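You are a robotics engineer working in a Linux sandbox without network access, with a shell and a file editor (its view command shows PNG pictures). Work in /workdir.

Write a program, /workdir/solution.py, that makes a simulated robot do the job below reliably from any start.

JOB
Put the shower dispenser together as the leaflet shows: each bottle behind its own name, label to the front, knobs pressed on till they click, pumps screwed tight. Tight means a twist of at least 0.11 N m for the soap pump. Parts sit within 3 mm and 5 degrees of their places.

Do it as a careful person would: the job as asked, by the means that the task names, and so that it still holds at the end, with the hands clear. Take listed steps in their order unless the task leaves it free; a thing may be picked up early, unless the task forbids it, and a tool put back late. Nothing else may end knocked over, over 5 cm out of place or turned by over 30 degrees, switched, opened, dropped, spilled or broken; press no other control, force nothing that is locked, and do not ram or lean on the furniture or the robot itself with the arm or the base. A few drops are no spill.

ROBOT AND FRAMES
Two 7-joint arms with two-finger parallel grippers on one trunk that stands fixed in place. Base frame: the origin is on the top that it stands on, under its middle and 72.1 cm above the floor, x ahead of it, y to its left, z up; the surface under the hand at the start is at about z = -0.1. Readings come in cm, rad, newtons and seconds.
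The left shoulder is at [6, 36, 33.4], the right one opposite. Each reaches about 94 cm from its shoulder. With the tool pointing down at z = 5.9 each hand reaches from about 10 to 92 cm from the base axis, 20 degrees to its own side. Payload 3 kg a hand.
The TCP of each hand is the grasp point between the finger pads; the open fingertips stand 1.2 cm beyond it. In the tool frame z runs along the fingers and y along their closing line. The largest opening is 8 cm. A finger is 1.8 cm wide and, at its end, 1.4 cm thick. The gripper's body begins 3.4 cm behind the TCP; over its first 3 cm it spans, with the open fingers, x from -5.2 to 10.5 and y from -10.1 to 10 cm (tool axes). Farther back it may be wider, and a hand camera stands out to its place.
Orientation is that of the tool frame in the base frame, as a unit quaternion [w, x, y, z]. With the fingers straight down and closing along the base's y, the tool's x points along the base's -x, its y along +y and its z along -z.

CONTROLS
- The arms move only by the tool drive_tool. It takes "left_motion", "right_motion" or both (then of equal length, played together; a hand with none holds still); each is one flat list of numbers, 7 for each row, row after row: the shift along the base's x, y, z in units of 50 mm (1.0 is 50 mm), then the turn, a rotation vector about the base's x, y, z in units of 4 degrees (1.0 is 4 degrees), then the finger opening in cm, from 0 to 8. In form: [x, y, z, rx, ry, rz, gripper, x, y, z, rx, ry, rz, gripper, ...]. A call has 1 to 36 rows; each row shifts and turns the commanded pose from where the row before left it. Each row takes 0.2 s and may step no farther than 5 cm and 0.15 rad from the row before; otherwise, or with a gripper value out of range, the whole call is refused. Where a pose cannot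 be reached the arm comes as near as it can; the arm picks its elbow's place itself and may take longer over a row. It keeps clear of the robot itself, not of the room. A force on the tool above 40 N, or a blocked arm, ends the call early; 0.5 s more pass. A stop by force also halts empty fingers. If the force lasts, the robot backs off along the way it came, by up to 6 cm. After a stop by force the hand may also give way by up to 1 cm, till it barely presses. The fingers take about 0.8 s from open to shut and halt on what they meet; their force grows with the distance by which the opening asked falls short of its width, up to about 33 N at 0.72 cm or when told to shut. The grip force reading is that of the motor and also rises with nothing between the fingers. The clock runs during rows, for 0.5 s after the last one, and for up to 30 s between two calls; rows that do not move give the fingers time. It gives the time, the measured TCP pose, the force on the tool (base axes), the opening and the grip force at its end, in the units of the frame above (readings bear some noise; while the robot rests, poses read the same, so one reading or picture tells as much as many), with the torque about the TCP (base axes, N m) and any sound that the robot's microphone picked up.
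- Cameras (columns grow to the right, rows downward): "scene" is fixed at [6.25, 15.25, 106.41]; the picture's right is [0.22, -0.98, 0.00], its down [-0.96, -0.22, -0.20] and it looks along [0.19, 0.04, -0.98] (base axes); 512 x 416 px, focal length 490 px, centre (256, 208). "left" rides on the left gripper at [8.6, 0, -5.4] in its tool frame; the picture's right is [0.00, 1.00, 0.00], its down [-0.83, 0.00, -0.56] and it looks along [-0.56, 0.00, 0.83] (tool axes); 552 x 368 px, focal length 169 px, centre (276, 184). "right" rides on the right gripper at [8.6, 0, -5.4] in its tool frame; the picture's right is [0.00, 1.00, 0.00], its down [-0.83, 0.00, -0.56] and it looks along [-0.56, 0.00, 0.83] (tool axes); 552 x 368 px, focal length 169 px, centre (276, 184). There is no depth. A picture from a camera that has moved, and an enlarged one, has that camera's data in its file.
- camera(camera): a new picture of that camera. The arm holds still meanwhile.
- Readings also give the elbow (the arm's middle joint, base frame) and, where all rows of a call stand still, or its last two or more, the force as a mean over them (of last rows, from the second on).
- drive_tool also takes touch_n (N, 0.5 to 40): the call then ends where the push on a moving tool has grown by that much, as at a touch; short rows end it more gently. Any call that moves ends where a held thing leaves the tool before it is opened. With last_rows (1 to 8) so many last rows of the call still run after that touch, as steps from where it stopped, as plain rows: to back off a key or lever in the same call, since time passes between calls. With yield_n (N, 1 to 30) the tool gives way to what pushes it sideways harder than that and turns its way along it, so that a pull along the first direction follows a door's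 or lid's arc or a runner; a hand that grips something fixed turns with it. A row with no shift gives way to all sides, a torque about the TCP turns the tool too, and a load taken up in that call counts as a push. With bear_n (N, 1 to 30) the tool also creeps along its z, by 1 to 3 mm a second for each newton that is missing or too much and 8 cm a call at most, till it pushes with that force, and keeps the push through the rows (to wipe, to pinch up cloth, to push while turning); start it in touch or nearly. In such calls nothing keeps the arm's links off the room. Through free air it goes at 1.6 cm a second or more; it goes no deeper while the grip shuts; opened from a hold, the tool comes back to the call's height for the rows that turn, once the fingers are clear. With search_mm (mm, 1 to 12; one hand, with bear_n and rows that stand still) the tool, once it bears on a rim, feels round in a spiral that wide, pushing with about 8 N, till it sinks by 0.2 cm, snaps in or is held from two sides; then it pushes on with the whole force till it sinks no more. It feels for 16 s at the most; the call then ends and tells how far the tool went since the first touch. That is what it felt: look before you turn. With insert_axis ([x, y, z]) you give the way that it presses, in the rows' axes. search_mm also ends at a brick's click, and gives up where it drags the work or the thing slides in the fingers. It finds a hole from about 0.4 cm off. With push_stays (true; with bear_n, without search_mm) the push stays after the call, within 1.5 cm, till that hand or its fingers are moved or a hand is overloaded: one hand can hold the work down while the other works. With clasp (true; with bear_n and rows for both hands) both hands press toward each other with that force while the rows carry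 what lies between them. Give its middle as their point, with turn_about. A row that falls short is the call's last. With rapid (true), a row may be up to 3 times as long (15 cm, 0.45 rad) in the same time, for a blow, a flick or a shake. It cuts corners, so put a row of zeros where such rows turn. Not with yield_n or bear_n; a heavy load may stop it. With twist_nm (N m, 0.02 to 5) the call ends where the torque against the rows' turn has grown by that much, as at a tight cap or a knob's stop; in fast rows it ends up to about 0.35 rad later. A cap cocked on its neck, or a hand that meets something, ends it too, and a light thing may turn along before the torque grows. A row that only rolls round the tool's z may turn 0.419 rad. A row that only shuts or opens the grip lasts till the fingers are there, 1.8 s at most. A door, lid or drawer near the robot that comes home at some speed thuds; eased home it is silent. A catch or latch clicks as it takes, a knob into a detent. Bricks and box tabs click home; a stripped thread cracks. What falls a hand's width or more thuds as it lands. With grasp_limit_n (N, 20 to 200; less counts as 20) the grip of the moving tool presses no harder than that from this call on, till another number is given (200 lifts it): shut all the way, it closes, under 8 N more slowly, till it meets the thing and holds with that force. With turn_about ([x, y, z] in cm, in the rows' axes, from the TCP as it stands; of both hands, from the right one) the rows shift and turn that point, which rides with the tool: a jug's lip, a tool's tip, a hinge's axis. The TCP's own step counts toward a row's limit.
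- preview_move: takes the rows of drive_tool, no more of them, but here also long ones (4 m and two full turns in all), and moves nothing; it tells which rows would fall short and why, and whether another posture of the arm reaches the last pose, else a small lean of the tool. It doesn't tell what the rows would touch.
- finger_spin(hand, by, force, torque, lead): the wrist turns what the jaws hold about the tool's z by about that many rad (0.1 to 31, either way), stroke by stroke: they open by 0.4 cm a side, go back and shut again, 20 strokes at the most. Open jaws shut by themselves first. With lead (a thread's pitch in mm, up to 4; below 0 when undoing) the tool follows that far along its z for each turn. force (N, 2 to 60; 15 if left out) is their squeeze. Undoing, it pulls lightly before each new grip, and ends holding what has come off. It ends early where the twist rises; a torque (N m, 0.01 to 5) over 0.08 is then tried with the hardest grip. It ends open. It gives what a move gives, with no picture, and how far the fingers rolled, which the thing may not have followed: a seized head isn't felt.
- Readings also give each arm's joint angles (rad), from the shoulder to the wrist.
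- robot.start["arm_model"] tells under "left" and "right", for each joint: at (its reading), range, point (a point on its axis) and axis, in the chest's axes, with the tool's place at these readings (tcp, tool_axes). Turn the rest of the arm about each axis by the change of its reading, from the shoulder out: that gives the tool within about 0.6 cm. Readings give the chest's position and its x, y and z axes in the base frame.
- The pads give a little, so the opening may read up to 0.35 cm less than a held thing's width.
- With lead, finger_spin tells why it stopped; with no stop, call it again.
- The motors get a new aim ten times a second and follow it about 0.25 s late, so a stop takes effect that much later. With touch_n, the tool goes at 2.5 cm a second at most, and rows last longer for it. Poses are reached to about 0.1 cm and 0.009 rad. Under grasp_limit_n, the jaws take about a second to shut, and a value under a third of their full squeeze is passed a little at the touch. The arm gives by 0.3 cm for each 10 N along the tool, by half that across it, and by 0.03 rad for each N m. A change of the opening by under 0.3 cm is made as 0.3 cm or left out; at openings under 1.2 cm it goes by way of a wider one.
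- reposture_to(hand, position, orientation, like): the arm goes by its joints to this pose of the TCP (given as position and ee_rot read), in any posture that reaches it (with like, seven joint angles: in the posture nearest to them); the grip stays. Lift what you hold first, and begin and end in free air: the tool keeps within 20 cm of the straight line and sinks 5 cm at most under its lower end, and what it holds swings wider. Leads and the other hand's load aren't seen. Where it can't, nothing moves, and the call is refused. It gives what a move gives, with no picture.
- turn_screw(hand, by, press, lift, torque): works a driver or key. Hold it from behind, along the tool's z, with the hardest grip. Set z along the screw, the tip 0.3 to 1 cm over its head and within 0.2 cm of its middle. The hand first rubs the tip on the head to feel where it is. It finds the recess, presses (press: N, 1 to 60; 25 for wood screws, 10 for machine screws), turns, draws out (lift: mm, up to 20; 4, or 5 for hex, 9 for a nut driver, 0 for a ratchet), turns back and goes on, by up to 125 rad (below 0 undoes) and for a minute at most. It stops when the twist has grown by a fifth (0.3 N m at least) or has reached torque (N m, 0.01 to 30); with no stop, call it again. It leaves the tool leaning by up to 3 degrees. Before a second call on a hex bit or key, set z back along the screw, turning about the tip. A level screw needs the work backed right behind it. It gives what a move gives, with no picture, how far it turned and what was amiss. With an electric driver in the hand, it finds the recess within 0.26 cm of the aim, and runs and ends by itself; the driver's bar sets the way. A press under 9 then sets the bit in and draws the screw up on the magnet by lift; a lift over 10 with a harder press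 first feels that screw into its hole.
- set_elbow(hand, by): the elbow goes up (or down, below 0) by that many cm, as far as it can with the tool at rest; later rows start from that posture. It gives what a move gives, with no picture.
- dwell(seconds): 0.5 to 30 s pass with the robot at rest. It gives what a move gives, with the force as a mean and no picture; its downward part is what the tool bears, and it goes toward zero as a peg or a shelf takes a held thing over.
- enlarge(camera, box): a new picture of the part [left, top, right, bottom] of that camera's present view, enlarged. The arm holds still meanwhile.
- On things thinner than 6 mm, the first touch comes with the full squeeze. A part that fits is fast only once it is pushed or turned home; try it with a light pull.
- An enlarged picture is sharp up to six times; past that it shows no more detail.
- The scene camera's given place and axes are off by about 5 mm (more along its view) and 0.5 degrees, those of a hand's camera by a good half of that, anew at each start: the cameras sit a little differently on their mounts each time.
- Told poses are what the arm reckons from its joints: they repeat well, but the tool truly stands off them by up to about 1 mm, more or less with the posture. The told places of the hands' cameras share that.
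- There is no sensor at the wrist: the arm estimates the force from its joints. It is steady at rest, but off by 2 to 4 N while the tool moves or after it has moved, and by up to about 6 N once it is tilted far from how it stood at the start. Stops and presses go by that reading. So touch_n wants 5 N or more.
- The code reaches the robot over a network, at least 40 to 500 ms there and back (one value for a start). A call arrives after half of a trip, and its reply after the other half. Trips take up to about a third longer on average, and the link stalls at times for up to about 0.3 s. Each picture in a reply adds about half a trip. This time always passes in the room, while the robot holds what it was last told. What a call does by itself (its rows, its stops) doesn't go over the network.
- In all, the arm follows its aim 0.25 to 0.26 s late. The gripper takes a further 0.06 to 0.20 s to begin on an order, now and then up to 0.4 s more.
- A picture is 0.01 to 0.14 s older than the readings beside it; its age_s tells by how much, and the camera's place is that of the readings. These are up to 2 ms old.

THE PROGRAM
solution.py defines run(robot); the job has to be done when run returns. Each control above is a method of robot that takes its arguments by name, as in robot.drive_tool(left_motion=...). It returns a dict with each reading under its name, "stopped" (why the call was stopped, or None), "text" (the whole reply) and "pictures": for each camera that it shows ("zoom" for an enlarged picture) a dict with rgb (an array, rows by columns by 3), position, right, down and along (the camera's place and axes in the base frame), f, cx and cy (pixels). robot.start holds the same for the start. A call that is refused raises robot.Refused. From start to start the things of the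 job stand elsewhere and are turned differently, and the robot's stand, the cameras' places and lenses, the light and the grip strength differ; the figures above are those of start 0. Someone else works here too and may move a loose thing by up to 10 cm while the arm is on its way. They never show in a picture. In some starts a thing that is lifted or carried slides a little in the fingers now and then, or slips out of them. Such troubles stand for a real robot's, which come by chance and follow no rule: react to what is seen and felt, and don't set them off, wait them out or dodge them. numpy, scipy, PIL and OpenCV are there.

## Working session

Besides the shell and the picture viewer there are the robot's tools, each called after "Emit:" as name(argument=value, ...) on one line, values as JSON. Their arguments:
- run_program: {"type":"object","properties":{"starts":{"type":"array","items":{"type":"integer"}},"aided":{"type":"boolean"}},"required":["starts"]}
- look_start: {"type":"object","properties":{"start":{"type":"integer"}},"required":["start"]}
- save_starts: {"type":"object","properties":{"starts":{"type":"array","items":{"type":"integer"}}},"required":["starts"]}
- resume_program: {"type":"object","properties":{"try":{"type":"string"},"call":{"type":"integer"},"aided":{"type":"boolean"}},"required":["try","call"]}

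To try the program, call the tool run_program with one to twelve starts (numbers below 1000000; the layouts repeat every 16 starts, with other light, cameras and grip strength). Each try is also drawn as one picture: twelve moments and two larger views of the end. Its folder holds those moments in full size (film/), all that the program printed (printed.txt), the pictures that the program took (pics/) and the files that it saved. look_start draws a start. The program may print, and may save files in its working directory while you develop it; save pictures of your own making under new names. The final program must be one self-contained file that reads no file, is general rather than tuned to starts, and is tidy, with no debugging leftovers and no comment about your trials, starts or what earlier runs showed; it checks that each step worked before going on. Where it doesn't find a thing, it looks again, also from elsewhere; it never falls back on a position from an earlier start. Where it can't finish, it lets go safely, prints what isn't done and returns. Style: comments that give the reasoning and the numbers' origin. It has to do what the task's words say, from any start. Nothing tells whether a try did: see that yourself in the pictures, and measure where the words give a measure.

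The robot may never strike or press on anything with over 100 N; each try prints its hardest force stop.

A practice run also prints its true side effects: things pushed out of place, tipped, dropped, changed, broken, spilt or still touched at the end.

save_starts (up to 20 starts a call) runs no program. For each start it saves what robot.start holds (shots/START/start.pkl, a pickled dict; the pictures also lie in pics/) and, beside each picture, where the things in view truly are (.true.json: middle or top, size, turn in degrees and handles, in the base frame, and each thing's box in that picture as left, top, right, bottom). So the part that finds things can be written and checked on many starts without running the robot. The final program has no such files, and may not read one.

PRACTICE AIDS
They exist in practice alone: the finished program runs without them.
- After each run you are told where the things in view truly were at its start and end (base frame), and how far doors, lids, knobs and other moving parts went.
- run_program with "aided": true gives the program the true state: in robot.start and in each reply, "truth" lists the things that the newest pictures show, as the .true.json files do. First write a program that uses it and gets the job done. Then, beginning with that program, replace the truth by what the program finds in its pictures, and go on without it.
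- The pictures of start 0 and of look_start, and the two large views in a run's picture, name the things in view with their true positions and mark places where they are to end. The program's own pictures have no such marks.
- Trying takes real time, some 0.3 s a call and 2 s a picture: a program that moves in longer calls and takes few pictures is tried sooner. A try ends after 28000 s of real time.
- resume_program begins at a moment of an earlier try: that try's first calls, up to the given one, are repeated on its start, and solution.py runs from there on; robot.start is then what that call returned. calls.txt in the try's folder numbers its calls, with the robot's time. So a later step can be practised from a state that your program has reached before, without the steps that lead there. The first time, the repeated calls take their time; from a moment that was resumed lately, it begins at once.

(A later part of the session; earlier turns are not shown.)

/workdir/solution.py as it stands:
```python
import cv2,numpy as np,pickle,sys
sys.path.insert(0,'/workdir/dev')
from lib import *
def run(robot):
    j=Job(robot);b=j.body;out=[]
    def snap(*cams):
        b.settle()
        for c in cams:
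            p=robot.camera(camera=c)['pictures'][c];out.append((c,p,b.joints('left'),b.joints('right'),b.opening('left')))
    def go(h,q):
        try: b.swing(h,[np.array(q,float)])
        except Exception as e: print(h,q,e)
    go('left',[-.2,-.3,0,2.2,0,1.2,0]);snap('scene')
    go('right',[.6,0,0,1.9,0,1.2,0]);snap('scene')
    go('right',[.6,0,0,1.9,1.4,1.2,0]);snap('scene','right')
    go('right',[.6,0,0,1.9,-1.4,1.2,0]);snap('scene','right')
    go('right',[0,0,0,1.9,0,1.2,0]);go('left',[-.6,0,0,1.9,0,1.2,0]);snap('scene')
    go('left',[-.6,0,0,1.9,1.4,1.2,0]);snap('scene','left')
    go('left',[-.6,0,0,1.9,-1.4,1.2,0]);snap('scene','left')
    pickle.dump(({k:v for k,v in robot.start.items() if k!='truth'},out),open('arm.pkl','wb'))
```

View /tmp/m.png

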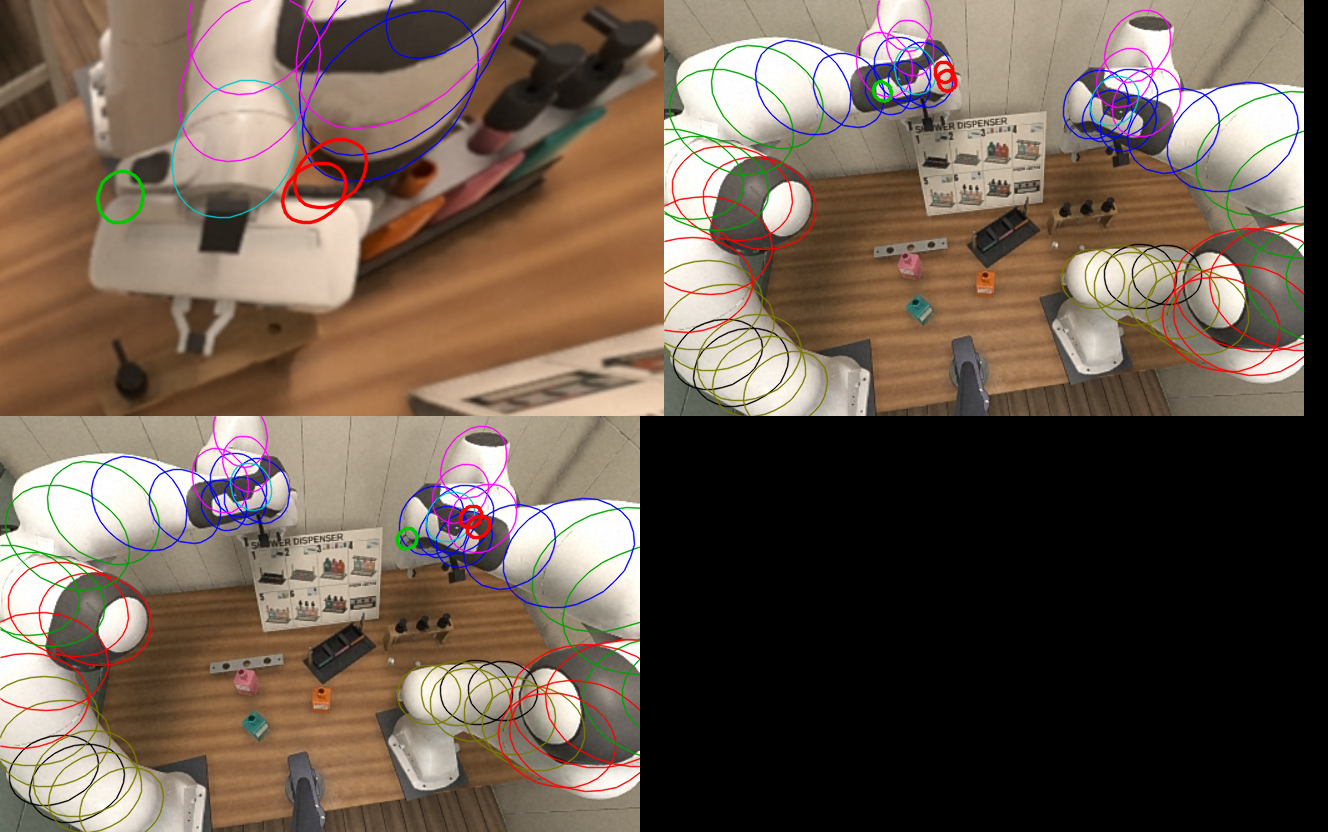

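```bash
cd /workdir; wc -l src/*.py; cat dev/build.sh
```

```text
   167 src/10_basics.py
    72 src/20_parts.py
   160 src/30_edges.py
    96 src/40_arm.py
   118 src/45_room.py
   251 src/50_find.py
   233 src/55_kit.py
   415 src/60_body.py
   112 src/62_route.py
   213 src/70_eyes.py
   376 src/75_survey.py
   309 src/78_handle.py
   219 src/79_fit.py
   154 src/80_job.py
  2895 total
#!/bin/bash
# usage: dev/build.sh [dev run file]   (no argument: the final program, #DEV lines stripped)
cd /workdir
if [ -z "$1" ]; then cat src/*.py | grep -v '#DEV$' > solution.py; else cat src/*.py dev/hook.py "$@" > solution.py; fi
python -m py_compile solution.py && wc -l solution.py
```

```bash
cd /workdir; cat src/40_arm.py src/45_room.py
```

```text
# ---------------------------------------------------------------------------
# Arm kinematics
# ---------------------------------------------------------------------------

class Arm:
    """The joint chain given in the start's arm model. All methods take many postures at once."""

    def __init__(self, start, hand):
        model = start["arm_model"][hand]
        chest = frame(start["chest position"], np.array(start["chest axes"], float).T)
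        self.at = np.array(model["at"])
        self.low, self.high = np.array(model["range"]).T
        self.points = apply(chest, model["point"])
        self.axes = unit(np.array(model["axis"]) @ chest[:3, :3].T)
        self.tool = chest @ frame(model["tcp"], Rotation.from_matrix(np.array(model["tool_axes"]).T).as_matrix())
        self.shoulder = self.points[0]
        self.roll_sign = np.sign(self.axes[6] @ self.tool[:3, 2])
        self.cross = np.array([np.cross(np.eye(3), axis) for axis in self.axes])
        self.ball_links = ARM_BALLS[:, 0].astype(int)
        upright = self.chain(np.zeros(7))[0]
        mirror = (1, -1 if hand == "left" else 1, 1)
        self.ball_centres = np.array([apply(inverse(upright[link]), self.shoulder + ball[1:4] * mirror)
                                      for link, ball in zip(self.ball_links, ARM_BALLS)])

    def chain(self, joints):
        """How each link has moved from the model's posture: (postures, 7, 4, 4)."""
        angles = (np.atleast_2d(joints) - self.at)[..., None, None]
        turns = np.eye(3) + np.sin(angles) * self.cross + (1 - np.cos(angles)) * (self.cross @ self.cross)
        links = np.zeros(turns.shape[:2] + (4, 4))
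        links[..., :3, :3], links[..., 3, 3] = turns, 1
        links[..., :3, 3] = self.points - (turns @ self.points[..., None])[..., 0]
        for k in range(1, 7):
            links[:, k] = links[:, k - 1] @ links[:, k]
        return links

    def tool_pose(self, joints):
        return self.chain(joints)[:, 6] @ self.tool

    def balls(self, joints):
        links = self.chain(joints)[:, self.ball_links]
        return (links[..., :3, :3] @ self.ball_centres[..., None])[..., 0] + links[..., :3, 3], ARM_BALLS[:, 4]

    def joint_lines(self, links):
        turns = links[..., :3, :3]
        return (turns @ self.points[..., None])[..., 0] + links[..., :3, 3], (turns @ self.axes[..., None])[..., 0]

    def solve(self, goals, seeds, rounds=40, spare=0.04):
        """Damped least squares from each seed: the postures, and which of them reach their goal."""
        joints = np.array(seeds, float)
        goals = np.broadcast_to(goals, (len(joints), 4, 4))
        todo = np.arange(len(joints))
        for _ in range(rounds):
            links = self.chain(joints[todo])
            tool = links[:, 6] @ self.tool
            # A radian counts as much as 20 cm.
            error = np.hstack([(goals[todo, :3, 3] - tool[:, :3, 3]) / 20,
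                               turn_vector(goals[todo, :3, :3] @ tool[:, :3, :3].transpose(0, 2, 1))])
            size = np.linalg.norm(error, axis=1)
            points, axes = self.joint_lines(links)
            slopes = np.concatenate([np.cross(axes, tool[:, None, :3, 3] - points) / 20, axes], 2)
            free = np.ones((len(todo), 7, 1))
            for _ in range(2):      # the second pass leaves out the joints that ran into a limit
                used = slopes * free
                damping = (0.0005 + 0.03 * np.minimum(size, 1))[:, None, None] * np.eye(6)
                step = (used @ np.linalg.solve(used.transpose(0, 2, 1) @ used + damping, error[..., None]))[..., 0]
                aim = joints[todo] + step / np.maximum(1, np.abs(step).max(1, keepdims=True) / 0.5)
                free[((aim < self.low + spare) & (joints[todo] < self.low + spare + 0.01))
                     | ((aim > self.high - spare) & (joints[todo] > self.high - spare - 0.01))] = 0
            going = size > 5e-4
            todo = todo[going]
            joints[todo] = np.clip(aim[going], self.low + spare, self.high - spare)
            if not len(todo):
                break
        return joints, ~np.isin(np.arange(len(joints)), todo)

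    def seeds(self, goal, extra, random):
        """First guesses: elbow up and swung by various amounts, and for hard places some random ones."""
        out = goal[:3, 3] - 20 * goal[:3, 2] - self.shoulder
        bearing = np.arctan2(out[1], out[0]) * self.axes[0, 2]
        lean, bend = (np.interp(np.hypot(*out[:2]), (25, 80), ends) for ends in ((-0.7, 0.9), (2.9, 1.1)))
        seeds = [(bearing + swing, lean, -swing, bend, 0, 1.1, 0) for swing in (0, 0.6, -0.6, 1.3, -1.3)]
        seeds += [(bearing + 0.3 * side, 0.3, 0, 2.8, 2 * side, 0.1, 0) for side in (1, -1) if extra]
        seeds = np.vstack([seeds, random.uniform((bearing - 2, -1.5, -2.5, bend, -2.7, -0.3, 0),
                                                 (bearing + 2, 1.5, 2.5, bend, 2.7, 2, 0), (extra, 7))])
        across = goal[:3, 0] @ self.tool_pose(seeds)[:, :3, :2]
        middle = (self.low[6] + self.high[6]) / 2
        seeds[:, 6] = middle + wrap(self.roll_sign * np.arctan2(across[:, 1], across[:, 0]) - middle)
        return np.clip(seeds, self.low + 0.1, self.high - 0.1)

    def awkwardness(self, joints):
        """A cost that grows near the joints' limits, near full stretch and with a twisted arm."""
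        spare = np.minimum(joints - self.low, self.high - joints)
        return (25 * np.sum(np.maximum(0.3 - spare, 0) ** 2, -1) + 8 * np.maximum(1.2 - joints[..., 3], 0) ** 2
                + 0.25 * joints[..., 2] ** 2 + 0.5 * joints[..., 4] ** 2)


# ---------------------------------------------------------------------------
# What is in the way
# ---------------------------------------------------------------------------

# Balls (link, x, y, z, radius) that cover the right arm, from its shoulder, all joints at zero.
# The left arm is its mirror image.
ARM_BALLS = np.array([
    (0, 0, -7.5, 0, 6), (0, 0, -2, 0, 6.5), (1, 0, 2, 0, 6.5), (1, 0, 7.5, 0, 6), (1, 0, 3, 7, 6.5),
    (1, 0, 0, 13, 6.2), (1, 0, 0, 18, 6), (2, 0, 0, 22, 6), (2, 3, 2, 27, 6), (2, 8.2, 6, 31.6, 5.6),
    (2, 8.2, 2, 31.6, 5.8), (3, 8.2, -2, 31.6, 5.8), (3, 8.2, -6, 31.6, 5.6), (3, 2, -1, 37, 6),
    (3, 0, 0, 42, 6), (4, 0, 0, 48, 6), (4, 0, 4.5, 52, 5), (4, 0, 8, 57, 3.6), (4, 0, 9, 62, 3.6),
    (4, 0, 8, 70, 5.4), (4, 0, 3, 70, 5.4), (5, 0, -1, 70, 5.4), (5, -8.8, 0, 65.5, 5.2),
    (5, -8.8, 0, 71, 4.9), (6, -8.8, 0, 75.8, 4.6)])
# The same for the hand (x, y, z, radius in the tool frame): the body's underside, its bulk, the plug on
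# its back, the camera with its strut, and the wrist's rim with its side grip and cable.
HAND_BALLS = np.array(
    [(x, y, -4.7, 1.3) for x in (-1, 1) for y in np.linspace(-8.9, 8.9, 11)]
    + [(0, y, z, 2.4) for y in np.linspace(-7.9, 7.9, 7) for z in (-6.5, -8.9)]
    + [(-4.1, y, z, 1.2) for y in (-0.8, 0.8) for z in (-5.3, -6.4, -7.5)]
    + [(9.3, y, -6.3, 1.7) for y in (-0.5, 0.5)] + [(6.6, 0, -7.7, 1.3), (4, 0, -9, 1.4)]
    + [(3 * np.cos(a), 3 * np.sin(a), -12.2, 1.6) for a in rad(np.arange(0, 360, 36))]
    + [(x, -6.8, -12.7, 2.1) for x in (-1.7, 1.7)] + [(0, 8.5, -11.5, 2)])
HAND_HULL = np.array([(0, y, -7, 4.5) for y in (-6.5, 0, 6.5)] + [(8, 0, -6.5, 3.5), (0, -5, -12, 4.5)]
                     + [(0, y, -1.5, 3.5) for y in (-3, 3)])
FINGER_BALLS = np.array([(x, y, z, 0.45) for x in (-0.62, 0.62) for y in (0.45, 0.95) for z in (0.75, 0)]
                        + [(x, y, z, 0.7) for x in (-0.45, 0.45) for y, z in ((1.3, -1), (1.9, -1.9), (2.1, -2.9))])
# The robot's own fixed parts: the arms' feet and first links, and the scene camera's foot and boom.
FOOT = Shape([rounded(11.4, 9.5, 7, [(0, 0), (0, 5)]) - (4.1, 0, 0),
              rounded(10, 7.2, 7, [(0, 0), (0, 14)]) - (3.3, 0, 0), lathe([(6.2, 0), (6.2, 37)])], 9)
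PLATE = Shape([box(-17, 9.5, -10.5, 10.5, -0.5, 0)], 30)
STAND = Shape([lathe([(6, 0), (6, 6)]), box(-12, 5, -3.5, 3.5, 0, 12.5)], 9)
CLAMP = Shape([lathe([(8, 0), (8, 14)])], 9)
BOOM = Shape([lathe([(2.6, 0), (2.6, 100)])], 50)
BOOM_POSE = shift(-0.8, 0, 8) @ spin(y=rad(-12))


class Blocks:
    """Shapes as round-cornered blocks, for measuring distances."""

    def __init__(self, placed):
        rows = []
        for shape, pose in placed:
            for solid in shape.solids:
                middle, half = (solid.max(0) + solid.min(0)) / 2, np.ptp(solid, axis=0) / 2
                radius = (half[:2].sum() - np.abs(solid - middle)[:, :2].sum(1).max()) / (2 - np.sqrt(2))
                rows.append((inverse(pose @ frame(middle)), half, min(radius, *half[:2]), apply(pose, solid)))
        self.rows = [(back, half, radius, spots.min(0), spots.max(0)) for back, half, radius, spots in rows]

    def gap(self, centres, radii, far=6.0):
        """For each posture (first axis) the least gap between its balls and the blocks, up to far."""
        gaps = np.full(centres.shape[:2], far)
        reach = np.broadcast_to(radii, gaps.shape)
        x, y, z = np.ascontiguousarray(centres.transpose(2, 0, 1))
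        wide = reach + far
        for back, half, radius, low, high in self.rows:
            near = (z - wide < high[2]) & (y - wide < high[1]) & (y + wide > low[1]) \
                & (x - wide < high[0]) & (x + wide > low[0])
            if near.any():
                out = np.abs(apply(back, centres[near])) - half + (radius, radius, 0)
                side = np.hypot(*np.maximum(out[:, :2], 0).T) + np.minimum(out[:, :2].max(1), 0) - radius
                distance = np.hypot(np.maximum(side, 0), np.maximum(out[:, 2], 0)) \
                    + np.minimum(np.maximum(side, out[:, 2]), 0)
                gaps[near] = np.minimum(gaps[near], distance - reach[near])
        return gaps.min(1)


def carried(poses, balls):
    """Centres and radii of balls that ride on each of the poses."""
    return balls[:, :3] @ poses[:, :3, :3].transpose(0, 2, 1) + poses[:, None, :3, 3], balls[:, 3]


def finger_balls(opening):
    one = FINGER_BALLS + (0, opening / 2, 0, 0)
    return np.vstack([one, one * (1, -1, 1, 1)])


def ball_gap(one, other):
    distances = np.linalg.norm(one[0][:, :, None] - other[0][:, None], axis=3)
    return (distances - one[1][:, None] - other[1]).min((1, 2))


class Room:
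    """The table, the walls at three of its edges, and the things on it."""

    def __init__(self, things):
        self.things = things
        self.level = 0.0            # the top's height
        self.cruise = 28.0          # travel stays above this: anything might stand lower down, unseen or moved
        self.table, self.width = None, None
        self.bar_rest = None        # where the bar first lay: its wooden rest stays there

    def wall_gap(self, centres, radii):
        local = apply(inverse(self.table), centres)
        return (np.minimum(-local[..., 0], self.width / 2 - np.abs(local[..., 1])) - radii).min(-1)

    def spots(self, step, inset):
        """A grid of points on the table's top."""
        deep, across = np.arange(inset - TABLE_DEEP, -inset, step), np.arange(inset, self.width - inset, step)
        return apply(self.table, list(itertools.product(deep, across - self.width / 2, [self.level])))

    def placed(self, but=()):
        names = [thing.name for thing in but]
        return [(thing.shape, thing.pose) for thing in self.things
                if thing.pose is not None and thing.name not in names]

    def share_in_sight(self, eye, points, thing):
        """The share of these points, on or near a thing, that the other things leave in sight from there."""
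        hidden = np.zeros(len(points), bool)
        for shape, pose in self.placed([thing, *thing.bearers]):
            hidden |= shape.hides(apply(inverse(pose), eye), apply(inverse(pose), points))
        return 1 - hidden.mean()

    def blocks(self, but=(), extra=()):
        # The leaflet leans back; an upright block round it would claim the air above it.
        return Blocks([(LEAFLET_BERTH, pose @ LEAFLET_LEAN) if shape is LEAFLET else (shape, pose)
                       for shape, pose in [*self.placed(but), *extra]])
```

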